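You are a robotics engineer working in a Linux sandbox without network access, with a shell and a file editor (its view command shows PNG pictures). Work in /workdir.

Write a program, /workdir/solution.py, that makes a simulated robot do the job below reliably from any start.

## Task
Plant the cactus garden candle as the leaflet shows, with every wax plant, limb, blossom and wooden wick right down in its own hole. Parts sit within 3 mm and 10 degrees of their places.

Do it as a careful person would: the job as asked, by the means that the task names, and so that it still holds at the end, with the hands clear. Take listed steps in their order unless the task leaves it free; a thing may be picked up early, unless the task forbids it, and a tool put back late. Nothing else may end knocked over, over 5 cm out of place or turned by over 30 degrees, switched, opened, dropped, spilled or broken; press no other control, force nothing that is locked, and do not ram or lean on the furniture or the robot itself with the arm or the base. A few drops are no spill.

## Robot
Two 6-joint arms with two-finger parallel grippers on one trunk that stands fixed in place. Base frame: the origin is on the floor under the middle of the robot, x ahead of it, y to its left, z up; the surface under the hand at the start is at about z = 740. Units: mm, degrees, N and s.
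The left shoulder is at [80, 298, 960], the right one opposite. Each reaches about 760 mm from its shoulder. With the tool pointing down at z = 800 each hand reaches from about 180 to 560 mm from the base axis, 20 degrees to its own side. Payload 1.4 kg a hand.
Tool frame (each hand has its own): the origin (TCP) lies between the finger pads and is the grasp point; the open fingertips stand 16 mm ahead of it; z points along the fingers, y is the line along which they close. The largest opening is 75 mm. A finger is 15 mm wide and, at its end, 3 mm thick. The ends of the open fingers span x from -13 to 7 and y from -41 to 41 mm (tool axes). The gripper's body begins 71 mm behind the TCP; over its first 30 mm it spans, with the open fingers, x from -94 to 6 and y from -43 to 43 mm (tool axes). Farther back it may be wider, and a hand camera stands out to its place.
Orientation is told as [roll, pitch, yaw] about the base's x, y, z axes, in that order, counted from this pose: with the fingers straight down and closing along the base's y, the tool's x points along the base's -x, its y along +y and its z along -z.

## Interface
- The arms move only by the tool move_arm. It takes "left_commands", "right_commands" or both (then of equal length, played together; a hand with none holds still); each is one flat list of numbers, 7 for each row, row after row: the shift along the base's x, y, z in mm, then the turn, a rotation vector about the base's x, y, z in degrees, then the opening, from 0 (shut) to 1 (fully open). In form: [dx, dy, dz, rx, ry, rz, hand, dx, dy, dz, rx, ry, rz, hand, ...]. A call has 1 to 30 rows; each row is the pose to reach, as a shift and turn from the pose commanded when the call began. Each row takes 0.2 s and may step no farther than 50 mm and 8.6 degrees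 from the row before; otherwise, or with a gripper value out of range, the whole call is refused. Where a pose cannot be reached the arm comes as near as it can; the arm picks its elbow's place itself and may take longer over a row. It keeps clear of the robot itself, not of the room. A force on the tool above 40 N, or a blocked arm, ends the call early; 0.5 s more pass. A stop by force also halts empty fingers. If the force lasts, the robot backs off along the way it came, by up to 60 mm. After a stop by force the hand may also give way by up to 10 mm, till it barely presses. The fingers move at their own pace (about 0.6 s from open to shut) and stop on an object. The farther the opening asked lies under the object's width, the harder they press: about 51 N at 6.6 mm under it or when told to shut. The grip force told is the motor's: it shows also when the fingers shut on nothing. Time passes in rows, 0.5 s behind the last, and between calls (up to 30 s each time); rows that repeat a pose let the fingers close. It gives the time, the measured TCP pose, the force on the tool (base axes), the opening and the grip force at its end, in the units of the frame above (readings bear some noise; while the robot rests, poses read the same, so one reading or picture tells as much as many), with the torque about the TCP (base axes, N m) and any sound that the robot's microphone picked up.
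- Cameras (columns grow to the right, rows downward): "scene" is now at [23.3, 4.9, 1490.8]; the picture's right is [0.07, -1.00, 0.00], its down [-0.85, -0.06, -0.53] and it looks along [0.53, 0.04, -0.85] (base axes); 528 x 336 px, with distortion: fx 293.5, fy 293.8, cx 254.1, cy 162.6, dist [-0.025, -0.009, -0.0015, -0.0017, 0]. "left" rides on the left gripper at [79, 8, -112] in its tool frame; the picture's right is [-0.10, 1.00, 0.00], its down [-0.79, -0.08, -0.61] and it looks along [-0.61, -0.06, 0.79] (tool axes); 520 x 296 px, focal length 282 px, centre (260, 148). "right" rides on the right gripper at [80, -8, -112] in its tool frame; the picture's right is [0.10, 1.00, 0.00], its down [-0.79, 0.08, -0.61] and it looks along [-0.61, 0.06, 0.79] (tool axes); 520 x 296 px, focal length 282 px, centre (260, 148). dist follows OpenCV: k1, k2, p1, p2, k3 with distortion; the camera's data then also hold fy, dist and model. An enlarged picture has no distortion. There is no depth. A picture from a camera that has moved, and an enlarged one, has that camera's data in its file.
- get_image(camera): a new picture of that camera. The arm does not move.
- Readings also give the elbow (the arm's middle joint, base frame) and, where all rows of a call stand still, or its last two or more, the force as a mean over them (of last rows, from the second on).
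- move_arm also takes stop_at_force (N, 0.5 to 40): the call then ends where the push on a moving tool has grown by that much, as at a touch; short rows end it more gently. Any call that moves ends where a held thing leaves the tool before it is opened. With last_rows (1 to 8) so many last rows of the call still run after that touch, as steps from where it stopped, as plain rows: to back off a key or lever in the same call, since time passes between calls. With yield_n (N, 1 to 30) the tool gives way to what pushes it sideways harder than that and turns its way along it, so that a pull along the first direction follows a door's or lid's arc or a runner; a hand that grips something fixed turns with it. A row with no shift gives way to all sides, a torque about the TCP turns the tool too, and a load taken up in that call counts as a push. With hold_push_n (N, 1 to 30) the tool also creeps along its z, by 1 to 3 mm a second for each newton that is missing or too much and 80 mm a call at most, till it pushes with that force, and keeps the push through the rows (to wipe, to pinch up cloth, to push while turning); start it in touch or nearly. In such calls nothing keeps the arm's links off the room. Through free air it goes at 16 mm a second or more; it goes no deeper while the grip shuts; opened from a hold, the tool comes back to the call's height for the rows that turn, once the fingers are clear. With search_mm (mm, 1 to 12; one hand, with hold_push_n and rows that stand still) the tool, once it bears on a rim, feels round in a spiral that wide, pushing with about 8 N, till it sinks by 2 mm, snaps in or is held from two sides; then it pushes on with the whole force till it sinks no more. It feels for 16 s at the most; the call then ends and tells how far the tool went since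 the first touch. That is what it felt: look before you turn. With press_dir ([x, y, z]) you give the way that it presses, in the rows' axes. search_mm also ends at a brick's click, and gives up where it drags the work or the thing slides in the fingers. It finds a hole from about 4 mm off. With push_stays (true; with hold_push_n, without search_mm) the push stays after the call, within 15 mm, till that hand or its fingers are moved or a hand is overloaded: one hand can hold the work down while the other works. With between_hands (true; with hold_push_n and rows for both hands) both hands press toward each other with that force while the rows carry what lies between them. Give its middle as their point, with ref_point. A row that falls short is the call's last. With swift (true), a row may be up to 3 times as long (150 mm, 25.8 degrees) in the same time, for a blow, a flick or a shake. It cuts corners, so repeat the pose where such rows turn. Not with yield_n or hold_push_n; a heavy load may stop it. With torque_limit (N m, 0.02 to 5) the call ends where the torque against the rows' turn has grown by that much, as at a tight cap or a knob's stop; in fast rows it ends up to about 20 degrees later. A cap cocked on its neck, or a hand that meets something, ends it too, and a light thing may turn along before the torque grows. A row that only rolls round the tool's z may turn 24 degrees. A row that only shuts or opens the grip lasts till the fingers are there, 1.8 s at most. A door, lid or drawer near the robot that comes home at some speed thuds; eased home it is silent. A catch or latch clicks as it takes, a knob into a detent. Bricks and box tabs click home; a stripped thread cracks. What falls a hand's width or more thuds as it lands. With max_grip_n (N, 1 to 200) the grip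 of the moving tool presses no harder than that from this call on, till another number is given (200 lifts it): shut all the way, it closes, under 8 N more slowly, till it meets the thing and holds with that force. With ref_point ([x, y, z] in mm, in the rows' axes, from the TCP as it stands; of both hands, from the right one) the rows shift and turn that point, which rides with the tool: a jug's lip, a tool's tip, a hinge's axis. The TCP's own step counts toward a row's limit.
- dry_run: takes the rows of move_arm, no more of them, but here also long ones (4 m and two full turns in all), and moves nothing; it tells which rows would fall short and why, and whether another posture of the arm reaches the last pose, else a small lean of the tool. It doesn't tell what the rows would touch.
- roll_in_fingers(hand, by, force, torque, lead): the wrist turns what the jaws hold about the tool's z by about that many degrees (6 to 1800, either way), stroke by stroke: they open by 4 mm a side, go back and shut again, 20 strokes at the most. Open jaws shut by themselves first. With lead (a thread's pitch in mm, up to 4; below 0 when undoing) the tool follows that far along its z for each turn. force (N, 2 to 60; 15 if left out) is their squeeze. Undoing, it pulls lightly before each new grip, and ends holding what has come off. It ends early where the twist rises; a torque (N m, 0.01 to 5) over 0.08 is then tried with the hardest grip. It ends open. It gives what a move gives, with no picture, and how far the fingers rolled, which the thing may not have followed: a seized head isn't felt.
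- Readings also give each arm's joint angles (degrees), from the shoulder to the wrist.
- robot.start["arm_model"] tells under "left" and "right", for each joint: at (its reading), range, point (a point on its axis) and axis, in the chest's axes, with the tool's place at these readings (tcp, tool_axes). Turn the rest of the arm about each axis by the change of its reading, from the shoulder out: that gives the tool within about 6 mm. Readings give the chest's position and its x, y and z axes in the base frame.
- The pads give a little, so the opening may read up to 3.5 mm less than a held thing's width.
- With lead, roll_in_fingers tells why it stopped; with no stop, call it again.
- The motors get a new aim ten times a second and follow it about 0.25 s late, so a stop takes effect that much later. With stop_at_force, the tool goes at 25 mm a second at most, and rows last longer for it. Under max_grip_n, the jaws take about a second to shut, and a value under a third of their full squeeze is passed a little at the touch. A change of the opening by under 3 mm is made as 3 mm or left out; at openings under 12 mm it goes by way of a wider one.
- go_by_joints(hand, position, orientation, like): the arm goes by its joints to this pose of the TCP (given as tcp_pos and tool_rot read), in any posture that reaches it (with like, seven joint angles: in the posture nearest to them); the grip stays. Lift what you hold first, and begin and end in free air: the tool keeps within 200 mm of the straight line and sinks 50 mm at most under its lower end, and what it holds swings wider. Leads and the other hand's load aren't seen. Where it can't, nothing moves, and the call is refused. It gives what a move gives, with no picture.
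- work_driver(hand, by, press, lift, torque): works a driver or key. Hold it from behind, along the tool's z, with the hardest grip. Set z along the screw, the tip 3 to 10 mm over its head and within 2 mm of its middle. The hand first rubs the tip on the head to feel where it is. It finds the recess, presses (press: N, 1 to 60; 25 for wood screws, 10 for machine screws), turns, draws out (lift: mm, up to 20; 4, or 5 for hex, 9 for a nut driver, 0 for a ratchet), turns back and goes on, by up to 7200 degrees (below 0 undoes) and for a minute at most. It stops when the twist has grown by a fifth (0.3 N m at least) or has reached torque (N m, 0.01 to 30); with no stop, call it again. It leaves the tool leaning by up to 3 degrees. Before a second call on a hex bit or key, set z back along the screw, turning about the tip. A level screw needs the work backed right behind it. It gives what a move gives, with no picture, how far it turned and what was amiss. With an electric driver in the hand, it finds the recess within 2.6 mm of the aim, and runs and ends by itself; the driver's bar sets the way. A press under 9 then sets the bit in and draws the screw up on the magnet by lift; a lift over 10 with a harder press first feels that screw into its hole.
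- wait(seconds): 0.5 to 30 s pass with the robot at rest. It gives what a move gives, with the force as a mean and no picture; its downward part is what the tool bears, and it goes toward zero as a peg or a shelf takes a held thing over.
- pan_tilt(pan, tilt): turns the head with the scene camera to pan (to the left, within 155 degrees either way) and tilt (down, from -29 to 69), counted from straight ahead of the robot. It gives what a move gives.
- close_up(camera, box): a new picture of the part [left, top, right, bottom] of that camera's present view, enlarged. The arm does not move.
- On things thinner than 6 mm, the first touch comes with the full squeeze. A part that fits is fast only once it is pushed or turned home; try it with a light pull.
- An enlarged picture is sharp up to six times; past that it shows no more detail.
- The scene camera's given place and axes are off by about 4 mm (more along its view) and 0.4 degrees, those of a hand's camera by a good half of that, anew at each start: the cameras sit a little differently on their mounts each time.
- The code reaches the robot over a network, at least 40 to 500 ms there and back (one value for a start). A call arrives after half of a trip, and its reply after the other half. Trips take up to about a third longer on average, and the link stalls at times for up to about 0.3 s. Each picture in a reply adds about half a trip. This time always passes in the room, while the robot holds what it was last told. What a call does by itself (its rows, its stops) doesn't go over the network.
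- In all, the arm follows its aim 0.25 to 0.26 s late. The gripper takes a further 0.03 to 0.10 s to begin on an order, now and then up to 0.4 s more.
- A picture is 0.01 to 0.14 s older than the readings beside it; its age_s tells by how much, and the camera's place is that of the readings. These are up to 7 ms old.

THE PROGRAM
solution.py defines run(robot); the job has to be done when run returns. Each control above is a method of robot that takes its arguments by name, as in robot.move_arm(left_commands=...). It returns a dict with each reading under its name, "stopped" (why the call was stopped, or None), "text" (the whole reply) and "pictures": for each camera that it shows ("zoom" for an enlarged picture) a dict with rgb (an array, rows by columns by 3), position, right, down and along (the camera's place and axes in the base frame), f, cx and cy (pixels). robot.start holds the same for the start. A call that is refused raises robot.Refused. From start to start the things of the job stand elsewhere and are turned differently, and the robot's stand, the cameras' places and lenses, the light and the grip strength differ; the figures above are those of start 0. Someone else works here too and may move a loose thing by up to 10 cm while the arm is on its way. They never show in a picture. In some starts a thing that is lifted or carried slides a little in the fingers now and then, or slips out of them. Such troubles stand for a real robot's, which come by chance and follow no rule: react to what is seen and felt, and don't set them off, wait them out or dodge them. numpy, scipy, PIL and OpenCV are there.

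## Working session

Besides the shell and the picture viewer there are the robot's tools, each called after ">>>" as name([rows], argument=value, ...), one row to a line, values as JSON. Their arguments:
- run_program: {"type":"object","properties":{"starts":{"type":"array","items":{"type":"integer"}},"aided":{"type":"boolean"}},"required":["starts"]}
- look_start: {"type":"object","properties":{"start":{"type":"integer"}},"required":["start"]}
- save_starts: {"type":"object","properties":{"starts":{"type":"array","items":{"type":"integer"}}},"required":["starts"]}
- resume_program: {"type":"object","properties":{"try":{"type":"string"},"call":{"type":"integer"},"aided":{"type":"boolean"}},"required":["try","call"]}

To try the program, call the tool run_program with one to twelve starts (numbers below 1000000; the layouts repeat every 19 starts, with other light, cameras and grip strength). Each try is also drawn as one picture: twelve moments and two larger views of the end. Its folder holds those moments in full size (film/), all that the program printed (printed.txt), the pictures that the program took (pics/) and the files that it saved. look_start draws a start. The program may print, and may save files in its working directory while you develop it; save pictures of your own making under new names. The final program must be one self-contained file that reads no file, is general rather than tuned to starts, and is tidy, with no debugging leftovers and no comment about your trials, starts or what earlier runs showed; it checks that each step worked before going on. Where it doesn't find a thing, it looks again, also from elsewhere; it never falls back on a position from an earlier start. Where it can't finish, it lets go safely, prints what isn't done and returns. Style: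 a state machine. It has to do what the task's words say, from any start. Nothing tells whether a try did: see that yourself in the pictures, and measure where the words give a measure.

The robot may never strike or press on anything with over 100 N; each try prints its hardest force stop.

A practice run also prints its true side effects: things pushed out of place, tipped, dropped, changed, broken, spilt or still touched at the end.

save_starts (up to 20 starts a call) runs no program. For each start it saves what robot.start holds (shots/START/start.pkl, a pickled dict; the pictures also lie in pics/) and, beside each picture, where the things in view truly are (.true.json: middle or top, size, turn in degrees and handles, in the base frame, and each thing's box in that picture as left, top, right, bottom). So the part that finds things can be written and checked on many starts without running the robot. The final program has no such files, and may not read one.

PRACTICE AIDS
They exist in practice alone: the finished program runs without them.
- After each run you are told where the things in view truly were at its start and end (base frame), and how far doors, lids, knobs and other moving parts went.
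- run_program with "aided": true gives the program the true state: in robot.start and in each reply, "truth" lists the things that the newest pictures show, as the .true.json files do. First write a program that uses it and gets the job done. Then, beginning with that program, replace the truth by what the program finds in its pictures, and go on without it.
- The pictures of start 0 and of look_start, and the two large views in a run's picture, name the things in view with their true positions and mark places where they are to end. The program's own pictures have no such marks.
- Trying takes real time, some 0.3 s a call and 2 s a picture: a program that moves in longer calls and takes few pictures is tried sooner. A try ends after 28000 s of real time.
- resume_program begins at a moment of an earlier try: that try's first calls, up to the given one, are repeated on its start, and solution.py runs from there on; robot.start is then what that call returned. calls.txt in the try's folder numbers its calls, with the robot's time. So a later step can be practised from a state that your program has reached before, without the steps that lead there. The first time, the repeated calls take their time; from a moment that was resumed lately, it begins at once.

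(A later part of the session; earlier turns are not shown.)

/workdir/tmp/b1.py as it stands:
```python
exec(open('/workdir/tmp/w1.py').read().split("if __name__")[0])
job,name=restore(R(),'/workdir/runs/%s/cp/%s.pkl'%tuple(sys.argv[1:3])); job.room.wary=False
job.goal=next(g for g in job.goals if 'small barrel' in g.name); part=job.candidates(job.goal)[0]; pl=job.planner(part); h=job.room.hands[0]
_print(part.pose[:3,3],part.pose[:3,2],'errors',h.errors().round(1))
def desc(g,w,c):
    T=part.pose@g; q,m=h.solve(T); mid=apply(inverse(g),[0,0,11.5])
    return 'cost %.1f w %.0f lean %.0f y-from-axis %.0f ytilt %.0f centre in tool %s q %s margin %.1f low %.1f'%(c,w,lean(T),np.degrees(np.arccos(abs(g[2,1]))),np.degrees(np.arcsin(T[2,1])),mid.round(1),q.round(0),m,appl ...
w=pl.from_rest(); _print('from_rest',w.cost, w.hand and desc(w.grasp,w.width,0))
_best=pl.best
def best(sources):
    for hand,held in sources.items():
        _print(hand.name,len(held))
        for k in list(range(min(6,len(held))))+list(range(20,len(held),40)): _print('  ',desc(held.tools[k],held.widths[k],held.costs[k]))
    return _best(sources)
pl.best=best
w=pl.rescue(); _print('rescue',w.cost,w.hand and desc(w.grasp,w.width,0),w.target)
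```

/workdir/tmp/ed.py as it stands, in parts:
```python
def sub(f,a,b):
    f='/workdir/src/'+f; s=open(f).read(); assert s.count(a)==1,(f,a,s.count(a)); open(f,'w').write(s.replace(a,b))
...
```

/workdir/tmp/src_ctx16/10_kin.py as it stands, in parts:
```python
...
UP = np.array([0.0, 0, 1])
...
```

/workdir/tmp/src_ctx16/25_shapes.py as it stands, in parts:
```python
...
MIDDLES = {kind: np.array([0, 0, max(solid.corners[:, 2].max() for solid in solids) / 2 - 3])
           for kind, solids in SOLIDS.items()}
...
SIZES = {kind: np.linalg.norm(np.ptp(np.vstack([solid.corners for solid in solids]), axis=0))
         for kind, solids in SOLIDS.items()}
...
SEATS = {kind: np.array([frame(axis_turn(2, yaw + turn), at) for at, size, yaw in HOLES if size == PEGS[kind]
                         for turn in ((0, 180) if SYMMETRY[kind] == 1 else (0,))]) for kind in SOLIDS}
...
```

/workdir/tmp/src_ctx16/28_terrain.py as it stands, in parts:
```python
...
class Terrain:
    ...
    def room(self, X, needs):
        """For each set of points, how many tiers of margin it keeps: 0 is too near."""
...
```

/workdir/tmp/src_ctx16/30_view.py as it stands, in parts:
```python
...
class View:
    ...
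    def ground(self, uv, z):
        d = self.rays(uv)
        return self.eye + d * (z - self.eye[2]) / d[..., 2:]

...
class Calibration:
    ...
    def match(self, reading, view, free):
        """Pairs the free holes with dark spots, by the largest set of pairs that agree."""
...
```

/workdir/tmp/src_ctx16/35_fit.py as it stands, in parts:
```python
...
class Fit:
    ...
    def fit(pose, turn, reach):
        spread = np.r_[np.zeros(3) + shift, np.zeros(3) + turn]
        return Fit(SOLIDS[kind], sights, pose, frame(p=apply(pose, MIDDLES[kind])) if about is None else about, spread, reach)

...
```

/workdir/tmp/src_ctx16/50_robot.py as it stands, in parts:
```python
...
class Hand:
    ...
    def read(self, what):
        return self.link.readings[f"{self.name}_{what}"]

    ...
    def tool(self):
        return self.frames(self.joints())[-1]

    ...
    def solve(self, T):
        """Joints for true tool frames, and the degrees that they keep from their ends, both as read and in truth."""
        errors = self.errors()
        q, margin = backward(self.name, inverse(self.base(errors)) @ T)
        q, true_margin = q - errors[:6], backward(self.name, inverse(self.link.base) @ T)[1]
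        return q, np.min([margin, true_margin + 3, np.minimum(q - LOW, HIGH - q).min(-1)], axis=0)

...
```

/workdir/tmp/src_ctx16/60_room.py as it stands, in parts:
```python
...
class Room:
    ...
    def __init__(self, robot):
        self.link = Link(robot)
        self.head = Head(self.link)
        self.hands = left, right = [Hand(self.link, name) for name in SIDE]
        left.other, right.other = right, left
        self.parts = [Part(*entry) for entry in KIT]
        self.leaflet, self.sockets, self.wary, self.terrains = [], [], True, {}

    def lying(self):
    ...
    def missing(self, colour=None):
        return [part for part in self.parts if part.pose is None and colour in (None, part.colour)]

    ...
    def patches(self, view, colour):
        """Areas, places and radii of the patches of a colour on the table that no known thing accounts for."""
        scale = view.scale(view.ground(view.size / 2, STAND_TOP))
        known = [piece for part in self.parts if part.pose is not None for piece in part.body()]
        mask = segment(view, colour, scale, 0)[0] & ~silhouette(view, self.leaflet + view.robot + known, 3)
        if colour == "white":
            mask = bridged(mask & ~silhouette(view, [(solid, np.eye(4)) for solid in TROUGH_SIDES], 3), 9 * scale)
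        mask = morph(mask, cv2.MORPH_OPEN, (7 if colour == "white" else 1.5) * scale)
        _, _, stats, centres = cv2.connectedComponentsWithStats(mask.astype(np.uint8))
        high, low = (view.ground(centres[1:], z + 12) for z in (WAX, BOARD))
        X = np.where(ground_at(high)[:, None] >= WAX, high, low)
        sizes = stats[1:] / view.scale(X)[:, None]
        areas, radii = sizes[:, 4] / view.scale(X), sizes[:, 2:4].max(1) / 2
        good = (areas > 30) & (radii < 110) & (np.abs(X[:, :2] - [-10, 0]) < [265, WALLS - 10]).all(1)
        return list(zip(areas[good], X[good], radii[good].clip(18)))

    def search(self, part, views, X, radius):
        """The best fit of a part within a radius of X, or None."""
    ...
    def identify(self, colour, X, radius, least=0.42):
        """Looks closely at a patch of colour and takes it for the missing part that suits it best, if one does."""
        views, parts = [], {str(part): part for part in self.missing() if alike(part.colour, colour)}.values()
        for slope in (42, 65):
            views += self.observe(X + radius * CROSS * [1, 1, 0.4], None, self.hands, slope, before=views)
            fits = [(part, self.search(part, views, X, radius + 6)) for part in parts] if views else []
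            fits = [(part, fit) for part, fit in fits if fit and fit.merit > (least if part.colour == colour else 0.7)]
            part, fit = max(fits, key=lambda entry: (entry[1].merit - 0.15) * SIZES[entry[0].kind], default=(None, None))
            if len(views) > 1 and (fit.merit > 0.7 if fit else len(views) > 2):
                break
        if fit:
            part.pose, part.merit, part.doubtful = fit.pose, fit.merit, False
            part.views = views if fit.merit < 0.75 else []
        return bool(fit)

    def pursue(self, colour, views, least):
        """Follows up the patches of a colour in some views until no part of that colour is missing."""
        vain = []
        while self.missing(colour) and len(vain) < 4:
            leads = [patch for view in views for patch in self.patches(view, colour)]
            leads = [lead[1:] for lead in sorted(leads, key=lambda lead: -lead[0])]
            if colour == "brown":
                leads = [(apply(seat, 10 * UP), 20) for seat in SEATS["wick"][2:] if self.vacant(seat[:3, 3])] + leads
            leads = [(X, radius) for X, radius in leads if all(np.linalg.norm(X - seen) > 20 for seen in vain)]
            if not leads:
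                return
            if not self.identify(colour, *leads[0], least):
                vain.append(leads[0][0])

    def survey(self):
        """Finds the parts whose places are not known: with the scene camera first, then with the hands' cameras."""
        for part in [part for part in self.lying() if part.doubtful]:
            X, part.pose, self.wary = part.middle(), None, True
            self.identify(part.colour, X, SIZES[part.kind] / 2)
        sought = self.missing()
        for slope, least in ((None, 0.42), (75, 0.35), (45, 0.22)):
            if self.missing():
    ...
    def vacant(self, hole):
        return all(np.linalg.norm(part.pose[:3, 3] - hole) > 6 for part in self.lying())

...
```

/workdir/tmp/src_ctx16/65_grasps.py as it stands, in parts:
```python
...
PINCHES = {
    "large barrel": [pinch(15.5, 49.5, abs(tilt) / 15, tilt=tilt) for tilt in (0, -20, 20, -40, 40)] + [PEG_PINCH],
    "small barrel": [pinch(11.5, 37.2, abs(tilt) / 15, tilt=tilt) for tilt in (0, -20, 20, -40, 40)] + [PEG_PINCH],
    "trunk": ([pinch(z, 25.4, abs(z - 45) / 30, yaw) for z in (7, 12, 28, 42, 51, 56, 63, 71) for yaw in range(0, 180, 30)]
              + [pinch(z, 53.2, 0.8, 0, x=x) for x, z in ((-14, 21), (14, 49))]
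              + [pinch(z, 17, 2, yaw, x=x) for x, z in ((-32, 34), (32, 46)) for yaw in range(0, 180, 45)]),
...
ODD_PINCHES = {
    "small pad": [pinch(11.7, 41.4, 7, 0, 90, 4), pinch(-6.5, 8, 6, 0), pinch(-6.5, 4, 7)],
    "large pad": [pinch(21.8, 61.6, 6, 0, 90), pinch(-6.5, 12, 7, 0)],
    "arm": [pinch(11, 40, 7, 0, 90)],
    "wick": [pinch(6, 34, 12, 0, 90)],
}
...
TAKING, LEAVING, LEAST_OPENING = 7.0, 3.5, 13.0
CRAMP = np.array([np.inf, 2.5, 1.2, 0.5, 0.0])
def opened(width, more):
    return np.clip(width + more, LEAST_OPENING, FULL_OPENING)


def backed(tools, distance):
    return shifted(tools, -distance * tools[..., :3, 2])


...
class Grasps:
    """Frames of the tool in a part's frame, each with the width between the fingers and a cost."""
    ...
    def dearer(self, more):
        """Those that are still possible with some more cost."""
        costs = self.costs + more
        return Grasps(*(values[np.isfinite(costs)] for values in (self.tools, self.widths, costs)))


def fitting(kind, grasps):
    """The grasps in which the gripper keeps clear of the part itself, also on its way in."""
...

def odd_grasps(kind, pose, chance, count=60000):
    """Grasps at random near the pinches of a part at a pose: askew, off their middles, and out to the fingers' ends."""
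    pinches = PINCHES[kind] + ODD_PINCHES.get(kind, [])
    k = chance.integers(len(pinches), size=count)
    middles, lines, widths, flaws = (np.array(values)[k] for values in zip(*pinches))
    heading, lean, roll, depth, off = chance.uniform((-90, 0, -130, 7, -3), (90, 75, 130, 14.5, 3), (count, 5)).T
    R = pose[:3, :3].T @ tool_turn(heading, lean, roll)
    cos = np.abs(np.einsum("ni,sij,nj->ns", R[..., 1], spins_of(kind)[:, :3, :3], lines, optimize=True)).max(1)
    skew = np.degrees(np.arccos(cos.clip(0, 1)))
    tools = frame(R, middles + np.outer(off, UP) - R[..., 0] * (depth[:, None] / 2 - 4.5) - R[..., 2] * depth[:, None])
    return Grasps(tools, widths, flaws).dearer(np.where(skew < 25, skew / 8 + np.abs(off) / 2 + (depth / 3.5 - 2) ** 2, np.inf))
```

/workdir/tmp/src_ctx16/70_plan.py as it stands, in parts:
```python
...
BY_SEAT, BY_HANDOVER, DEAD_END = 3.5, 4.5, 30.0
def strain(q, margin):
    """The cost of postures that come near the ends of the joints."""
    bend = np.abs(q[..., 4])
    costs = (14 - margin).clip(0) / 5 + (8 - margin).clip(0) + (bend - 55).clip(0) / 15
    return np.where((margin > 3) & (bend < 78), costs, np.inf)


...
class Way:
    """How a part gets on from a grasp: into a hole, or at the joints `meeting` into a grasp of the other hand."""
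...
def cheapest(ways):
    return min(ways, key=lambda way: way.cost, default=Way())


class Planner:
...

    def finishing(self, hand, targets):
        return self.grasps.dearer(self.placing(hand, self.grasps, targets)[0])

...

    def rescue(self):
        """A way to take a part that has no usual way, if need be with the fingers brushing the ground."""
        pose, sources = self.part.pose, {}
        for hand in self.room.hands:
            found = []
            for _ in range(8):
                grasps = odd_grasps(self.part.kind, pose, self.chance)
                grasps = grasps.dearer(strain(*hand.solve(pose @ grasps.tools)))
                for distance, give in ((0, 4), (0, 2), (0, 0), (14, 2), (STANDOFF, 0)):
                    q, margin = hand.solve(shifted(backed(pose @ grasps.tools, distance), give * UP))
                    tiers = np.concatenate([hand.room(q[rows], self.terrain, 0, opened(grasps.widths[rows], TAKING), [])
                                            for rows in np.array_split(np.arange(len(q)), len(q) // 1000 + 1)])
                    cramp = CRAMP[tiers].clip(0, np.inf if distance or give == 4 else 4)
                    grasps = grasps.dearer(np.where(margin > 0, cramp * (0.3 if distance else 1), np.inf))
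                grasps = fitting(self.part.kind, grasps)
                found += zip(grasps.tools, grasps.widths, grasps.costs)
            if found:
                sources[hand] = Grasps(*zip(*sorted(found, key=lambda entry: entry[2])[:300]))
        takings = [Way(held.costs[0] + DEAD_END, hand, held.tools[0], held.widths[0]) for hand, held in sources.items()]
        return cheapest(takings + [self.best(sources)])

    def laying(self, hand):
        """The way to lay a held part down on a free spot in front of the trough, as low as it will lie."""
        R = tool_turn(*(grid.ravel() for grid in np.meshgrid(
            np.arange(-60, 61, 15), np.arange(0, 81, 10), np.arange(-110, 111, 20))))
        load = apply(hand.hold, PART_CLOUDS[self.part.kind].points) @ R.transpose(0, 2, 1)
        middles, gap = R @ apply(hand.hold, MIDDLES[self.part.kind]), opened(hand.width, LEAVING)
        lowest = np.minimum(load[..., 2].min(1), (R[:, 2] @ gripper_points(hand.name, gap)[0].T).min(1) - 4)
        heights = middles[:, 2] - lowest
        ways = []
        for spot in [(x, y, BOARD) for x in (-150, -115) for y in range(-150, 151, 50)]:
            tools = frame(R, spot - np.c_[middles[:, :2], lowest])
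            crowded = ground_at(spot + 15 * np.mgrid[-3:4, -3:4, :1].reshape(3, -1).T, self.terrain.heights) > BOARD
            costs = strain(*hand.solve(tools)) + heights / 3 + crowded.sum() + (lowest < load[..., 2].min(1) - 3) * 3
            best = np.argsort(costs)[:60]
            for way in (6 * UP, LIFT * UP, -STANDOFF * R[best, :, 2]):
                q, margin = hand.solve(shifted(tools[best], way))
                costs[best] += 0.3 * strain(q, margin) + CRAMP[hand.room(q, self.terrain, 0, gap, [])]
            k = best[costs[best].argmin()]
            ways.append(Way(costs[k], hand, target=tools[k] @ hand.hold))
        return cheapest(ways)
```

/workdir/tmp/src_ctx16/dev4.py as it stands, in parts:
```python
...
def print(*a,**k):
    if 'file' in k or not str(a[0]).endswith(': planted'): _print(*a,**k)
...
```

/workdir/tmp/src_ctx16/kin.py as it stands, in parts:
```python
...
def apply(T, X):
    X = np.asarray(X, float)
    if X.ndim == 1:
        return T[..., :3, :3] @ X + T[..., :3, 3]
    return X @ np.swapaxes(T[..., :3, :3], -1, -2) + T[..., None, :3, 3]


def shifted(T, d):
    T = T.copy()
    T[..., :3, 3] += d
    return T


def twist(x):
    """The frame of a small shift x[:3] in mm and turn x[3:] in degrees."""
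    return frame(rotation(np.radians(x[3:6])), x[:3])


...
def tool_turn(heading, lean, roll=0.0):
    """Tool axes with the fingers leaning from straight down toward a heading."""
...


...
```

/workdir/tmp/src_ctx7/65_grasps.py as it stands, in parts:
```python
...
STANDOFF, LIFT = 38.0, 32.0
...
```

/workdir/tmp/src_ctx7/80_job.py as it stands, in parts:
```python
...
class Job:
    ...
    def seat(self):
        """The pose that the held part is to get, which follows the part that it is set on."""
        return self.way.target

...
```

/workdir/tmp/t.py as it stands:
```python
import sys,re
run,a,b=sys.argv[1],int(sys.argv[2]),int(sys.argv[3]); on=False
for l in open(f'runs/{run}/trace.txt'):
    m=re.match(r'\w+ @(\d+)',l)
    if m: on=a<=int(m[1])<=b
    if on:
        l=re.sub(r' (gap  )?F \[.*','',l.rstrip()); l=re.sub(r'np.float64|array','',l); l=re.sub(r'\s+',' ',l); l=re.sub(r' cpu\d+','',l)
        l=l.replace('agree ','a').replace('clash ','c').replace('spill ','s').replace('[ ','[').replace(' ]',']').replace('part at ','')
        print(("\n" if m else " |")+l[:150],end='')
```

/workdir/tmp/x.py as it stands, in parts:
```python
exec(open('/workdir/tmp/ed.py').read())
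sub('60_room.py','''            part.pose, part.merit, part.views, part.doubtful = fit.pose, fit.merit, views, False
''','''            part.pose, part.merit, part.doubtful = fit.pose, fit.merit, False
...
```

```bash
cd /workdir; export OMP_NUM_THREADS=1; cat > tmp/ed1.py <<'EOF'
exec(open('/workdir/tmp/ed.py').read())
sub('60_room.py','''        self.leaflet, self.sockets, self.wary, self.terrains = [], [], True, {}
''','''        self.leaflet, self.sockets, self.followed, self.wary, self.terrains = [], [], [], True, {}
''')
sub('60_room.py','''        """Areas, places and radii of the patches of a colour on the table that no known thing accounts for."""
''','''        """The worth, place and radius of each patch of a colour on the table that no known thing accounts for."""
''')
sub('60_room.py','''        return list(zip(areas[good], X[good], radii[good].clip(18)))
''','''        largest = max(SIZES[part.kind] for part in self.missing(colour)) / 2
        return list(zip(areas[good] / (radii[good] / largest).clip(1) ** 3, X[good], radii[good].clip(18)))
''')
sub('60_room.py','''            if len(views) > 1 and (fit.merit > 0.7 if fit else len(views) > 2):
                break
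        if fit:
''','''            if len(views) > 1 and (fit.merit > 0.7 if fit else len(views) > 2):
                break
        if fit and radius > SIZES[part.kind] / 2 + 12:
            return self.identify(colour, apply(fit.pose, MIDDLES[part.kind]), SIZES[part.kind] / 2, least)
        if fit:
''')
sub('60_room.py','''        """Follows up the patches of a colour in some views until no part of that colour is missing."""
        vain = []
        while self.missing(colour) and len(vain) < 4:
            leads = [patch for view in views for patch in self.patches(view, colour)]
            leads = [lead[1:] for lead in sorted(leads, key=lambda lead: -lead[0])]
            if colour == "brown":
                leads = [(apply(seat, 10 * UP), 20) for seat in SEATS["wick"][2:] if self.vacant(seat[:3, 3])] + leads
            leads = [(X, radius) for X, radius in leads if all(np.linalg.norm(X - seen) > 20 for seen in vain)]
            if not leads:
                return
            if not self.identify(colour, *leads[0], least):
                vain.append(leads[0][0])
''','''        """Follows up the patches of a colour in some views until no part of that colour is missing.

        A patch counts the less the more often it has been followed up before.
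        """
        def visits(X, places):
            return sum(np.linalg.norm(X - place) < 20 for place in places)

        vain, before = [], [X for name, X in self.followed if name == colour]
        while self.missing(colour) and len(vain) < 4:
            leads = [patch for view in views for patch in self.patches(view, colour)]
            if colour == "brown":
                leads += [(2000, apply(seat, 10 * UP), 20) for seat in SEATS["wick"][2:] if self.vacant(seat[:3, 3])]
            leads = [(worth / 3 ** visits(X, before), X, radius) for worth, X, radius in leads if not visits(X, vain)]
            if not leads:
                return
            _, X, radius = max(leads, key=lambda lead: lead[0])
            self.followed.append((colour, X))
            if not self.identify(colour, X, radius, least):
                vain.append(X)
''')
sub('65_grasps.py','''def odd_grasps(kind, pose, chance, count=60000):
    """Grasps at random near the pinches of a part at a pose: askew, off their middles, and out to the fingers' ends."""
    pinches = PINCHES[kind] + ODD_PINCHES.get(kind, [])
    k = chance.integers(len(pinches), size=count)
    middles, lines, widths, flaws = (np.array(values)[k] for values in zip(*pinches))
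    heading, lean, roll, depth, off = chance.uniform((-90, 0, -130, 7, -3), (90, 75, 130, 14.5, 3), (count, 5)).T
    R = pose[:3, :3].T @ tool_turn(heading, lean, roll)
''','''def odd_grasps(kind, R, chance):
    """Grasps at random near the pinches, with the turns R of the tool: askew, off their middles, out to the fingers' ends."""
    pinches = PINCHES[kind] + ODD_PINCHES.get(kind, [])
    k = chance.integers(len(pinches), size=len(R))
    middles, lines, widths, flaws = (np.array(values)[k] for values in zip(*pinches))
    depth, off = chance.uniform((7, -3), (14.5, 3), (len(R), 2)).T
''')
sub('70_plan.py',open('/workdir/src/70_plan.py').read().split('    def rescue(self):\n')[1].split('    def laying')[0],
'''        """A way to take a part that has no usual way, by one of the surest odd grasps."""
        found = {hand: self.odd_picking(hand) for hand in self.room.hands}
        least = min((grasps[0][2] for grasps in found.values() if grasps), default=0) + 2.5
        sources = {hand: Grasps(*zip(*[entry for entry in grasps if entry[2] < least]))
                   for hand, grasps in found.items() if grasps and grasps[0][2] < least}
        takings = [Way(held.costs[0] + DEAD_END, hand, held.tools[0], held.widths[0]) for hand, held in sources.items()]
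        return cheapest(takings + [self.best(sources)])

''')
sub('70_plan.py','''    def finishing(self, hand, targets):
''','''    def odd_picking(self, hand):
        """Frames, widths and costs of the best odd grasps that can take the part, if need be brushing the ground.

        They are sought first among all turns of the tool, and then near the best ones found.
        """
        kind, pose, chance, found = self.part.kind, self.part.pose, self.chance, []
        for attempt in range(10):
            if attempt > 6 and found:
                R = np.array([tool[:3, :3] for tool, _, _ in found])[chance.integers(len(found), size=12000)]
                R = R @ twist(chance.normal(0, 4, (len(R), 6)))[:, :3, :3]
            else:
                R = pose[:3, :3].T @ tool_turn(*chance.uniform((-90, 0, -130), (90, 75, 130), (60000, 3)).T)
            grasps = odd_grasps(kind, R, chance)
            grasps = grasps.dearer(strain(*hand.solve(pose @ grasps.tools)))
            for distance, give in ((0, 4), (0, 2), (0, 0), (14, 2), (STANDOFF, 0)):
                q, margin = hand.solve(shifted(backed(pose @ grasps.tools, distance), give * UP))
                tiers = np.concatenate([hand.room(q[rows], self.terrain, 0, opened(grasps.widths[rows], TAKING), [])
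                                        for rows in np.array_split(np.arange(len(q)), len(q) // 1000 + 1)])
                cramp = CRAMP[tiers].clip(0, np.inf if distance or give == 4 else 4)
                grasps = grasps.dearer(np.where(margin > 0, cramp * (0.3 if distance else 1), np.inf))
            grasps = fitting(kind, grasps)
            found = sorted([*found, *zip(grasps.tools, grasps.widths, grasps.costs)], key=lambda entry: entry[2])[:300]
        return found

    def finishing(self, hand, targets):
''')
EOF
python tmp/ed1.py; time python tmp/b1.py 068_start136 593; python tmp/b1.py 068_start136 636; python tmp/w1.py | cut -c1-100
```

```text
[185.17 337.83 746.86] [ 0.06 -0.54  0.84] errors [ 0.1  0.6  0.3 -1.2 -0.7  2.1 -2.8  1.1  1.4  0.2 -0.8  0.   0.1 -0.  -0.  -0.   0.4  0.1]
from_rest inf None
left 91
   cost 17.3 w 37 lean 67 y-from-axis 69 ytilt 45 centre in tool [ 4.7 -0.9 14.2] q [  3.  88.  36.  -7. -20.  58.] margin 8.4 low 738.7
   cost 17.4 w 37 lean 67 y-from-axis 70 ytilt 45 centre in tool [ 3.5 -0.7 12.5] q [  2.  88.  36.  -9. -18.  56.] margin 8.4 low 737.3
   cost 17.4 w 37 lean 67 y-from-axis 71 ytilt 43 centre in tool [ 3.4 -0.5 13.4] q [  3.  88.  34.  -6. -21.  56.] margin 7.2 low 737.8
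   cost 17.5 w 37 lean 67 y-from-axis 68 ytilt 45 centre in tool [ 4.9 -0.9 14.6] q [  3.  88.  36.  -7. -22.  58.] margin 8.3 low 739.0
   cost 17.6 w 37 lean 67 y-from-axis 72 ytilt 43 centre in tool [ 4.9 -0.8 13.9] q [  3.  88.  35.  -7. -20.  54.] margin 7.8 low 739.4
   cost 17.6 w 37 lean 67 y-from-axis 71 ytilt 43 centre in tool [ 3.7 -0.4 14.3] q [  3.  88.  35.  -7. -21.  56.] margin 7.8 low 738.4
   cost 18.3 w 37 lean 67 y-from-axis 72 ytilt 43 centre in tool [ 4.1 -0.7 13.2] q [  3.  88.  35.  -8. -20.  54.] margin 7.9 low 738.5
   cost 19.2 w 37 lean 65 y-from-axis 69 ytilt 45 centre in tool [ 3.6 -0.5 13.8] q [  2.  89.  32.  -2. -19.  59.] margin 5.7 low 737.9
rescue 27.396318681747484 cost 0.0 w 37 lean 67 y-from-axis 69 ytilt 45 centre in tool [ 4.7 -0.9 14.2] q [  3.  88.  36.  -7. -20.  58.] margin 8.4 low 738.7 None
[190.34 350.44 747.34] [0.55 0.13 0.82] errors [ 0.1  0.6  0.3 -1.2 -0.7  2.1 -2.8  1.1  1.4  0.2 -0.8  0.   0.1 -0.  -0.  -0.   0.4  0.1]
from_rest inf None
rescue inf None None
064_start110 *635/18 *525/18 
064_start112 *1072/22 *954/18 
064_start115 827/22 *816/18 368/18 154/18 150/18 55/18 
064_start117 *1070/19 *917/18 529/31 509/37 307/20 288/19 125/75 
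064_start120 *957/18 *885/18 660/30 603/31 
064_start124 1020/18 908/18 428/25 332/22 282/18 257/18 120/18 89/18 81/18 [array([-213., -252.]), a
064_start125 *1121/28 604/19 467/18 *350/18 86/86 79/89 75/18 
064_start128 *1067/19 *1067/20 363/29 307/19 199/56 164/18 142/73 
066_start119 850/18 [array([-178., -231.])]
066_start129 *1008/19 *974/18 68/104 58/108 
066_start130 *1022/18 *994/18 *505/18 *308/18 241/43 43/99 
066_start131 *1276/22 *1237/22 181/18 173/38 
066_start132 *1159/21 *227/18 *199/18 72/18 
066_start133 1077/21 978/19 356/24 [array([-208.,    1.]), array([-207.,    2.]), array([-36., 148.]
066_start134 *1016/20 313/44 125/68 
066_start135 1231/21 285/18 147/18 [array([-228., -138.]), array([-222.,  379.]), array([-275.,  305
067_start1 *1090/21 377/18 249/18 123/75 70/97 
067_start10 *1244/21 *1161/20 413/18 
067_start2 *1224/21 243/33 222/18 199/18 152/18 121/18 74/18 
067_start4 752/18 717/18 564/18 [array([  99., -243.]), array([ 100., -244.]), array([  97., -135.])
067_start5 *1127/20 *1040/20 170/18 103/88 78/102 
067_start8 *988/19 *985/18 *933/18 *911/18 193/18 101/18 
068_start127 *1171/20 *934/18 689/18 
068_start136 946/18 618/18 535/36 248/18 144/67 35/109 [array([-216.,   59.]), array([-214.,   55.])
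068_start137 670/18 649/18 495/18 274/18 
068_start138 *1004/18 806/18 563/18 468/40 168/18 119/18 106/18 
068_start139 989/18 851/18 35/102 32/108 [array([-213., -343.]), array([-212., -341.]), array([-80.,
068_start140 *749/18 125/18 114/18 111/18 *94/18 75/18 73/18 
068_start141 *964/18 *691/18 *672/18 182/35 110/18 102/18 83/18 77/18 44/72 
068_start142 *1105/20 441/18 218/18 152/18 129/68 55/18 
real	0m10.303s
user	0m9.465s
sys	0m0.378s
```

```bash
cd /workdir; cat > tmp/s3.py <<'EOF'
import sys,re,glob,os,numpy as np
for pat in sys.argv[1:]:
  for d in sorted(glob.glob(f'runs/{pat}*')):
    if not os.path.exists(d+'/trace.txt'): continue
    out=[]; pos={}; state=''; first=True; vain=0; low=[]
    for l in open(d+'/trace.txt'):
        m=re.match(r'(\w+) @(\d+)',l)
        if m:
            state,call=m[1],m[2]
            if state=='choose' and first: first=False; out.append(f'vain{vain}' if vain else ''); out+=low
            if state=='pick': part=re.search(r'cpu\d+ (.*?) (left|right) cost (\S+)',l); name=part[1].split()[-1]+'/'+part[1].split()[0]; out.append(f'{name} cost {part[3]}') if float(part[3])>15 else 0
            if state in('show','set_down'): out.append(state.upper())
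        m=re.search(r"identify (\w+) \[(.*?)\] \[(?:\('(.*?)', array\(\[(.*?)\]\), array\(\[(.*?)\]\), np.float64\((.*?)\))?",l)
        if m:
            if not m[3]: vain+=1; out.append('?'+m[1]) if not first else 0
            else:
                X=np.array([float(t) for t in m[4].split(',')])
                if first and float(m[6])<0.7: low.append(f'low {m[3]} {m[6]}')
                if not first: out.append('found %s %.0f off z%.0f m%s @%s'%(m[3].split()[-1],min(np.linalg.norm(X-Y) for Y in pos.get(m[3],[X*0])),X[2],m[6],call))
                pos.setdefault(m[3],[]).append(X)
        if 'TROUBLE' in l: out.append(f'{name} {state}@{call}: '+re.sub(r'the \w+ arm did not get through: (stopped in row \d+ \(\w+ hand\): )?','',l.split('TROUBLE ')[1].strip())[:26])
    print(os.path.basename(d),' | '.join(o for o in out if o)[:700])
EOF
python tmp/s3.py 064 066 068
```

```text
064_start110 low green large barrel 0.64 | low purple leafy rosette 0.68 | barrel/green cost 16.2 | rose/red insert@830: it has not gone into its h | arm/green pick@990: the fingers have not close | found arm 15 off z757 m0.88 @1004 | pad/lime cost 16.6
064_start112 low green arm 0.65 | arm/green pick@828: it is not seen before the  | found arm 2 off z757 m0.82 @835
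064_start115 vain1 | found rosette 65 off z765 m1.11 @529 | pad/lime cost 20.0 | blossom/yellow release@1332: the held thing left the to
064_start117 vain1 | barrel/teal cost 31.2
064_start120 vain1 | pad/lime insert@1206: the left arm does not reac | pad/lime line_up@1208: the left arm does not reac | pad/lime line_up@1213: the left arm does not reac | pad/lime line_up@1218: the left arm does not reac | SET_DOWN | found pad 277 off z753 m0.98 @1243
064_start124 rose/red pick@696: it is not seen before the  | found rose 68 off z768 m1.13 @704
064_start125 vain1 | SET_DOWN | found pad 236 off z755 m1.0 @527 | pad/lime cost 15.8 | rosette/blue pick@925: it is not seen before the  | found rosette 46 off z756 m0.92 @935 | rosette/blue cost 19.0
064_start128 rosette/white pick@849: it is not seen before the  | ?white | found rosette 276 off z757 m0.94 @858
066_start119 rosette/blue pick@813: it is not seen before the  | ?blue | found rosette 62 off z756 m0.92 @822
066_start129 vain2 | low green large barrel 0.68 | barrel/green cost 15.4 | pad/lime cost 19.0 | pad/lime insert@1280: it has not gone into its h | pad/lime pick@1341: it sticks | found pad 0 off z763 m0.85 @1359 | pad/lime insert@1409: it has not gone into its h
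066_start130 low white pale rosette 0.58 | ?white | found rosette 381 off z757 m0.98 @886 | arm/green pick@991: the fingers have not close | found arm 14 off z757 m0.98 @1004 | pad/lime cost 19.0 | found trunk 202 off z783 m0.56 @1659
066_start131 low green arm 0.44 | arm/green pick@866: it is not seen before the  | found arm 1 off z757 m0.85 @873
066_start132 low blue plump rosette 0.68
066_start133 arm/green pick@968: the fingers have not close | found arm 14 off z758 m0.98 @982 | pad/lime pick@1183: it sticks | found pad 0 off z763 m1.03 @1199 | pad/lime insert@1245: it has not gone into its h | ?lime | found pad 64 off z795 m0.79 @1295 | pad/lime pick@1335: the held thing left the to | found pad 13 off z803 m0.78 @1351
066_start134 vain1 | pad/lime cost 19.6
066_start135 
068_start127 barrel/green pick@237: it is not seen before the  | found barrel 0 off z771 m0.83 @246 | blossom/pink pick@1167: it is not seen before the  | ?pink | found blossom 95 off z756 m0.96 @1175
068_start136 low white pale rosette 0.55 | barrel/green cost 24.1 | barrel/teal cost 31.4 | barrel/teal pick@593: the fingers have not close | found barrel 14 off z747 m0.88 @607 | found barrel 1 off z747 m0.94 @623 | found barrel 0 off z747 m0.93 @636 | found barrel 0 off z747 m0.92 @646 | found barrel 0 off z747 m0.92 @657 | ?white | ?white | found rosette 367 off z757 m0.79 @857
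068_start137 rosette/white pick@846: it is not seen before the  | ?white | ?white | found rosette 54 off z758 m1.01 @855
068_start138 vain1 | SET_DOWN | found pad 247 off z755 m1.0 @542 | pad/lime cost 15.1 | found trunk 271 off z783 m0.7 @1558
068_start139 low white pale rosette 0.67 | wick/brown insert@515: it has not gone into its h | wick/brown insert@536: it has not gone into its h | ?white | found rosette 236 off z757 m0.82 @969 | rosette/white pick@1003: it is not seen before the  | ?white | found rosette 2 off z758 m0.71 @1013 | rosette/white pick@1051: it is not seen before the  | ?white | found rosette 1 off z759 m0.73 @1061 | rosette/white pick@1099: it is not seen before the  | ?white | found rosette 12 off z767 m0.76 @1109 | rosette/white pick@1147: it is not seen before the  | ?white | found rosette 0 off z757 m0.83 @1157 | rosette/white pick@1195: it is not seen before the  | ?white | found rosette 4 off z757 m0.82 @1205 | rosett
068_start140 low green large barrel 0.68 | found trunk 21 off z775 m0.92 @308 | found trunk 201 off z784 m0.67 @1404
068_start141 low white pale rosette 0.62 | rosette/white cost 22.6 | rosette/white pick@921: it is not seen before the  | ?white | found rosette 84 off z759 m0.49 @930 | ?white | found rosette 182 off z757 m0.82 @971 | rosette/white pick@1016: it is not seen before the  | ?white | found rosette 424 off z757 m1.04 @1026
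068_start142 vain1 | found trunk 416 off z784 m0.64 @1357
```

```bash
cd /workdir; python tmp/t.py 068_start138 480 620 | cut -c1-330; python tmp/t.py 068_start138 1530 1600 | cut -c1-100;  for r in 068_start138 068_start140 068_start142 066_start130; do sed -n '/^inspect/,$p' runs/$r/trace.txt | grep -E "trunk" | cut -c1-200; echo; done
```

```text
check_hold @495 t728 | closed right 46.1 16.4 | refit#21 lime large pad True a0.47 c0.00 s0.00 moved [0.7 0.4 1.9] [-0.2 0.3 -0.3] l(1.0)[-0.5 0.9] r(0.4)[-0.1 0.1] s(1.0)[-0.4 -0.8]
plan_on @500 t728
line_up @500 t728 cost 0.2 lean 68 to [30. -94. 783.] | r creep [2.4 0.6 3.5] | refit#22 lime large pad True FAR a0.58 c0.02 s0.00 moved [-3.4 0. 0.3] [0.1 9.5 4.8] l(0.5)[0. -0.] r(0.4)[-0. 0.] l(0.5)[0.1 -0.] | withdraw True 27
plan_on @516 t758
hand_over @516 t758 cost 9.8 w 14 | l creep [-0.1 0.4 1.4] | refit#23 lime large pad True a0.35 c0.00 s0.00 moved [-0.9 0.7 -1.3] [-5.3 -1.2 1.7] l(0.4)[-0.1 0.2] r(0.4)[-0.2 0.1] s(1.0)[0.3 -0.8] | l creep [-0.5 -0. -1.] | closed right 46.1 15.8 | closed left 13.8 17.3
check_hold @531 t790 | closed left 13.1 16.0 | refit#24 lime large pad True a0.59 c0.00 s0.00 moved [0.3 -0.7 -0.3] [2.7 0.7 -2.2] l(0.4)[0.2 0.1] r(0.4)[-0.2 0.2] s(1.0)[-0.4 0.]
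plan_on @536 t790
set_down @536 t790 | l creep [0.3 -0.2 1.7]
take_stock @542 t805 | holes 12.0 shift 0.1 | identify lime [-149. -101. 772.] [('lime large pad', ([-167.9, -67. , 754.9]), ([0.41, -0.91, 0.05]), (1.0))]
choose @560 t827
pick @560 t827 lime large pad left cost 15.1 lean 3 w 48 at [-168. -67. 755.] tilt 87 | l creep [0.6 -1.5 2.9] | refit#25 lime large pad True a0.70 c0.00 s0.00 moved [0.1 -0.6 -0.1] [0.4 -0.8 0.2] l(0.4)[-0.1 0.] r(0.5)[-0. 0.] s(1.0)[-0. -0.1] | l creep [-0.7 0.1 -0.7] | closed left 46.4 17.1 | withdraw True 31
check_hold @572 t855 | closed left 46.4 16.9 | refit#26 lime large pad True a0.55 c0.00 s0.01 moved [0.1 -0.2 -0.5] [0.4 -0.3 0.6] l(0.4)[-0.1 -0.2] r(0.4)[0. 0.2] s(1.0)[-0. -0.4]
plan_on @577 t855
hand_over @577 t855 cost 10.7 w 14 | r creep [0.6 -0.7 2.8] | refit#27 lime large pad True a0.37 c0.00 s0.00 moved [0.5 -1. -1.1] [0. -0.7 0.2] l(0.4)[-0.1 -0.1] r(2.0)[-0.2 -3.5] s(1.0)[-0.3 0.1] | r creep [0.1 -0. 0.4] | closed left 46.4 17.3 | closed right 14.1 16.2
check_hold @592 t891 | closed right 13.8 16.7 | refit#28 lime large pad True a0.42 c0.00 s0.00 moved [-2.6 -0.4 0.] [0.4 -0.4 -0.4] l(0.4)[-0.2 -0.2] r(0.4)[-0.1 0.2]
plan_on @596 t891
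hand_over @596 t891 cost 5.9 w 48 | l creep [1.4 0.6 2.4] | refit#29 lime large pad True a0.41 c0.00 s0.00 moved [0. 0.1 0.3] [-0.1 0.2 -0.1] l(0.4)[0.1 0.1] r(0.4)[0. 0.1] | l creep [0. -0.3 -0.1] | closed right 13.8 16.8 | closed left 46.4 17.7
check_hold @613 t925 | closed left 46.4 17.9 | refit#30 lime large pad True a0.34 c0.00 s0.00 moved [-1.1 -1.3 -0.3] [1.8 -2. -0.6] l(0.4)[0.1 -0.] r(0.4)[-0.2 0.] s(1.0)[0.5 -0.5]
plan_on @619 t925
line_up @619 t925 cost 0.2 lean 58 to [30. -94. 783.] | l creep [1.4 -1.5 4.2] | refit#31 lime large pad True a0.48 c0.00 s0.00 moved [-4.1 -0.9 -0.8] [-0.9 2.2 -1.1] l(0.4)[0.1 0.4] r(0.4)[0.1 0.1] r(0.4)[0.3 -0.2]

take_stock @1558 t2432 | holes 12.0 shift 0.1 | identify green [30. 5. 824.] [('green trunk', ([30.8
choose @1574 t2473
finish @1574 t2473
   identify green [ 30.   5. 824.] [('green trunk', array([ 30.8,   4.8, 783.2]), array([-0.01,  0.  ,  1.  ]), np.float64(0.7))]

   identify green [ 30.   5. 824.] [('green trunk', array([ 30.5,   5.2, 783.7]), array([-0.01, -0.  ,  1.  ]), np.float64(0.67))]

   identify green [ 30.   5. 824.] [('green trunk', array([ 30.1,   4.7, 783.7]), array([-0.,  0.,  1.]), np.float64(0.64))]

   identify green [ 30.   5. 824.] [('green trunk', array([ 30.7,   4.6, 783.2]), array([-0.01, -0.  ,  1.  ]), np.float64(0.56))]
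```

```bash
cd /workdir; export OMP_NUM_THREADS=1; for r in 068_start138 068_start140 068_start142 066_start130; do sed -n '/^inspect/,$p' runs/$r/trace.txt | grep -E "refit.*trunk|identify" | cut -c1-200; n=$(grep -n "identify green.*trunk" runs/$r/trace.txt | tail -1 | cut -d: -f1); sed -n "$((n-4)),$((n-1))p" runs/$r/trace.txt | cut -c1-150; echo; done; cat src/75_goals.py
```

```text
   identify green [ 30.   5. 824.] [('green trunk', array([ 30.8,   4.8, 783.2]), array([-0.01,  0.  ,  1.  ]), np.float64(0.7))]
   refit#149 pink blossom True agree 0.66 clash 0.00 spill 0.00 moved [ 0.2 -0.1 -0.4] [ 0.2  0.2 -0. ] r(0.3)[-0.1 -0.1] s(1.0)[-0.1 -0.3]
   refit#150 orange blossom True agree 0.59 clash 0.01 spill 0.00 moved [-0.1  0.1 -0.1] [-0.4 -0.6 -0.4] r(0.3)[0. 0.]
take_stock @1558 t2432 cpu188 
   holes 12.0 shift 0.1

   identify green [ 30.   5. 824.] [('green trunk', array([ 30.5,   5.2, 783.7]), array([-0.01, -0.  ,  1.  ]), np.float64(0.67))]
   refit#132 pink blossom True agree 0.79 clash 0.00 spill 0.00 moved [ 0.2  0.1 -0.4] [ 0.1  0.6 -0.1] l(0.3)[ 0.1 -0.1] r(0.4)[-0.2 -0.2] s(1.0)[-0.
   refit#133 orange blossom True agree 0.75 clash 0.00 spill 0.00 moved [ 0.1 -0.1 -0.4] [0.5 0.2 0.2] r(0.3)[-0. -0.] s(1.0)[0.2 0. ]
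take_stock @1404 t1794 cpu188 
   holes 12.0 shift 0.1

   identify green [ 30.   5. 824.] [('green trunk', array([ 30.1,   4.7, 783.7]), array([-0.,  0.,  1.]), np.float64(0.64))]
   refit#132 pink blossom True agree 0.64 clash 0.00 spill 0.00 moved [-0.  -0.  -0.1] [ 0.1 -0.   0.1] r(0.3)[ 0. -0.]
   refit#133 orange blossom True agree 0.82 clash 0.00 spill 0.00 moved [-0.2 -0.1 -0.3] [ 1.2 -0.  -0.2] l(0.3)[-0.1  0. ] r(0.3)[ 0.1 -0.1] s(1.0)[0
take_stock @1357 t1629 cpu152 
   holes 12.0 shift 0.1

   identify green [ 30.   5. 824.] [('green trunk', array([ 30.7,   4.6, 783.2]), array([-0.01, -0.  ,  1.  ]), np.float64(0.56))]
   refit#164 pink blossom True agree 0.55 clash 0.00 spill 0.00 moved [ 0.1 -0.   0.6] [0.3 0.3 0.1] r(0.4)[-0.1 -0.1]
   refit#165 orange blossom True agree 0.54 clash 0.00 spill 0.00 moved [-0.3  0.   0.1] [ 0.  -0.4  0. ] r(0.3)[0.1 0.1]
take_stock @1659 t2306 cpu193 
   holes 12.0 shift 0.1



# ------------------------------------------------------------------ the job
@dataclass(eq=False)
class Goal:
    """A hole that the leaflet shows a part in: in the trough, or on the part of another goal."""
    step: int
    name: str
    place: np.ndarray
    carrier: object = None
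    part: Part = None
    failures: float = 0

    def ready(self):
        return not self.carrier or self.carrier.part is not None and self.carrier.part.pose is not None

    @property
    def kind(self):
        return self.name.split(" ", 1)[1]

    def poses(self):
        """The pose that the leaflet shows and, at a cost, one that looks the same."""
        pose = self.carrier.part.pose @ self.place if self.carrier else self.place
        return [(pose, 0.0)] + [(pose @ SPINS[2][1], 25.0)] * (SYMMETRY[self.kind] == 2)

    def holds(self, pose, distance, degrees):
        return pose is not None and self.ready() and same_place(self.kind, pose, self.poses()[0][0], distance, degrees)


def leaflet_goals():
    """The leaflet's steps: the cacti and wicks, then the rosettes, then the limbs and blossoms."""
    def in_trough(step, name, hole):
        return Goal(step, name, frame(axis_turn(2, -90), (*TROUGH_HOLES[hole][:2], WAX)))

    def on(carrier, name, x, z, yaw=0):
        return Goal(4, name, frame(axis_turn(2, yaw), (x, 0, z)), carrier)

    barrel, trunk, pad, _, _, small = first = [in_trough(2, name, hole) for name, hole in (
        ("green large barrel", "large barrel"), ("green trunk", "trunk"), ("lime large pad", "large pad"),
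        ("brown wick", "left wick"), ("brown wick", "right wick"), ("teal small barrel", "small barrel"))]
    rosettes = [in_trough(3, f"{colour} {kind}", colour + " rosette") for kind, colour in KIT if "rose" in kind]
    return first + rosettes + [on(trunk, "green arm", -32, 41), on(trunk, "green arm", 32, 53),
                               on(pad, "lime small pad", -12.5, 53, 180), on(pad, "lime small pad", 12.5, 53),
                               on(trunk, "yellow blossom", 0, 87), on(barrel, "pink blossom", 0, 38),
                               on(small, "orange blossom", 0, 28)]
```

```bash
cd /workdir; export OMP_NUM_THREADS=1; sed -n '/^inspect/,$p' runs/068_start142/trace.txt | cut -c1-130; grep -n "trunk" runs/068_start142/trace.txt | cut -c1-150 | tail -8
```

```text
inspect @1296 t1598 cpu145 
   refit#116 green large barrel True agree 0.46 clash 0.00 spill 0.00 moved [-0.   0.1 -0. ] [ 0.4 -0.3 -0.5] r(2.4)[ 0.  -0.2] s(
   refit NO VIEWS
   refit NO VIEWS
   refit#117 lime large pad True agree 0.57 clash 0.00 spill 0.00 moved [0.1 0.1 0.9] [-0.2 -1.1  1.9] r(1.0)[-0.8 -0. ]
   refit#118 brown wick True agree 0.92 clash 0.00 spill 0.00 moved [-0.1 -0.  -0.6] [ 0.1 -0.5 -0.9] l(2.0)[-0.4  0.4] r(0.8)[ 0.
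   refit#119 brown wick True agree 0.83 clash 0.00 spill 0.00 moved [-0.1  0.  -1. ] [-0.2 -0.7 -0.3] l(1.0)[-0.7 -0.2] r(0.6)[0. 
   refit#120 teal small barrel True agree 0.77 clash 0.00 spill 0.00 moved [-0.1 -0.2  0.3] [ 0.8 -0.2  0. ] l(0.7)[0.5 0.4] r(0.4
   refit#121 purple leafy rosette True agree 0.93 clash 0.00 spill 0.00 moved [-0.1  0.1  0.4] [ 0.5 -1.2  0.3] r(0.4)[0.2 0.1] s(
   refit#122 green plump rosette True agree 0.87 clash 0.00 spill 0.00 moved [ 0.1 -0.3  0.7] [ 1.  -0.5 -0.2] l(0.5)[0.4 0.2] r(0
   refit#123 red rose True agree 0.70 clash 0.00 spill 0.00 moved [-0.2  0.   0.3] [-0.3 -0.2  0.2] l(0.4)[-0.2  0.1] r(0.3)[0.1 0
   refit#124 blue plump rosette True agree 0.53 clash 0.00 spill 0.00 moved [0.  0.1 0.4] [0.  0.2 0.1] l(0.4)[-0.2  0.1] r(0.3)[-
   refit#125 white pale rosette True agree 0.45 clash 0.01 spill 0.04 moved [ 0.1 -0.3  3.2] [-0.   0.3 -0.1] l(0.4)[0. 0.] r(0.3)
   refit#126 white pale rosette True agree 0.41 clash 0.00 spill 0.00 moved [0.  0.  0.4] [-0.1  0.2  0. ] l(0.4)[0. 0.] r(0.4)[0.
   refit#127 green arm True agree 0.24 clash 0.00 spill 0.00 moved [-0.  -0.  -0.2] [-0.  -0.2 -0. ] l(0.3)[-0.  0.] s(1.0)[0.1 0.
   refit NO VIEWS
   refit#128 green arm True agree 0.49 clash 0.00 spill 0.00 moved [ 0.4 -0.2  0.5] [1.2 1.4 0.2] l(0.4)[-0.   0.1] r(0.4)[-0.4 -0
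   refit#129 lime small pad True agree 0.67 clash 0.00 spill 0.00 moved [-0.4 -0.3 -0.8] [-0.1  0.3  0.6] l(0.3)[-0.2 -0.1] r(0.4)
   refit#130 lime small pad True agree 0.41 clash 0.00 spill 0.00 moved [-0.3 -0.2 -0.8] [ 0.8 -0.4 -1.2] l(0.3)[-0.1 -0.2]
   refit#131 yellow blossom True agree 0.66 clash 0.00 spill 0.00 moved [ 0.5 -0.1 -1. ] [0.3 1.9 0. ] l(0.3)[0.  0.1] r(0.3)[-0.3
   refit#132 pink blossom True agree 0.64 clash 0.00 spill 0.00 moved [-0.  -0.  -0.1] [ 0.1 -0.   0.1] r(0.3)[ 0. -0.]
   refit#133 orange blossom True agree 0.82 clash 0.00 spill 0.00 moved [-0.2 -0.1 -0.3] [ 1.2 -0.  -0.2] l(0.3)[-0.1  0. ] r(0.3)
take_stock @1357 t1629 cpu152 
   holes 12.0 shift 0.1
   identify green [ 30.   5. 824.] [('green trunk', array([ 30.1,   4.7, 783.7]), array([-0.,  0.,  1.]), np.float64(0.64))]
choose @1382 t1660 cpu163 
finish @1382 t1660 cpu163 
85:   refit#11 green trunk True agree 0.61 clash 0.00 spill 0.00 moved [ 0.2  0.7 -0. ] [ 0.   0.5 -0.4] l(0.3)[0.2 0.5] r(0.4)[-0.  -0.4] s(1.0)[0.5 
338:   refit#59 green trunk True agree 0.71 clash 0.00 spill 0.00 moved [ 0.  0. -0.] [-0.4 -0.4 -0.3] l(2.3)[-1.3 -0.5] r(2.0)[-0.   0.8]
339:   refit#60 green trunk True agree 0.68 clash 0.00 spill 0.00 moved [-0.  -0.  -0.1] [-0.1  0.1 -0.1] l(1.0)[-0.1 -0.2] r(0.4)[-0. -0.] l(1.1)[-0.
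367:   refit#67 green trunk True agree 0.58 clash 0.00 spill 0.00 moved [-0.   0.3  0.2] [ 0.6 -0.5  1.6] l(0.4)[-0.2 -0.4] r(0.4)[0.1 0.9]
368:   refit#68 green trunk True agree 0.71 clash 0.00 spill 0.00 moved [0.1 0.1 0. ] [-0.  -0.3  0.4] l(0.3)[-0.  -0.1] r(0.3)[-0.   0.2] l(2.0)[-0.5
499:   refit#97 green trunk True agree 0.64 clash 0.00 spill 0.00 moved [ 0.1 -0.2  0.1] [0.  0.6 0.1] l(2.0)[-0.7  0.7] r(0.4)[-0.4  0.1] s(1.0)[ 0.2
500:   refit#98 green trunk True agree 0.61 clash 0.00 spill 0.00 moved [ 0.  -0.1  0.1] [-0.1 -0.1 -0.1] l(0.6)[0. 0.] r(0.3)[-0.1  0. ] s(0.3)[0. 0.
591:   identify green [ 30.   5. 824.] [('green trunk', array([ 30.1,   4.7, 783.7]), array([-0.,  0.,  1.]), np.float64(0.64))]
```

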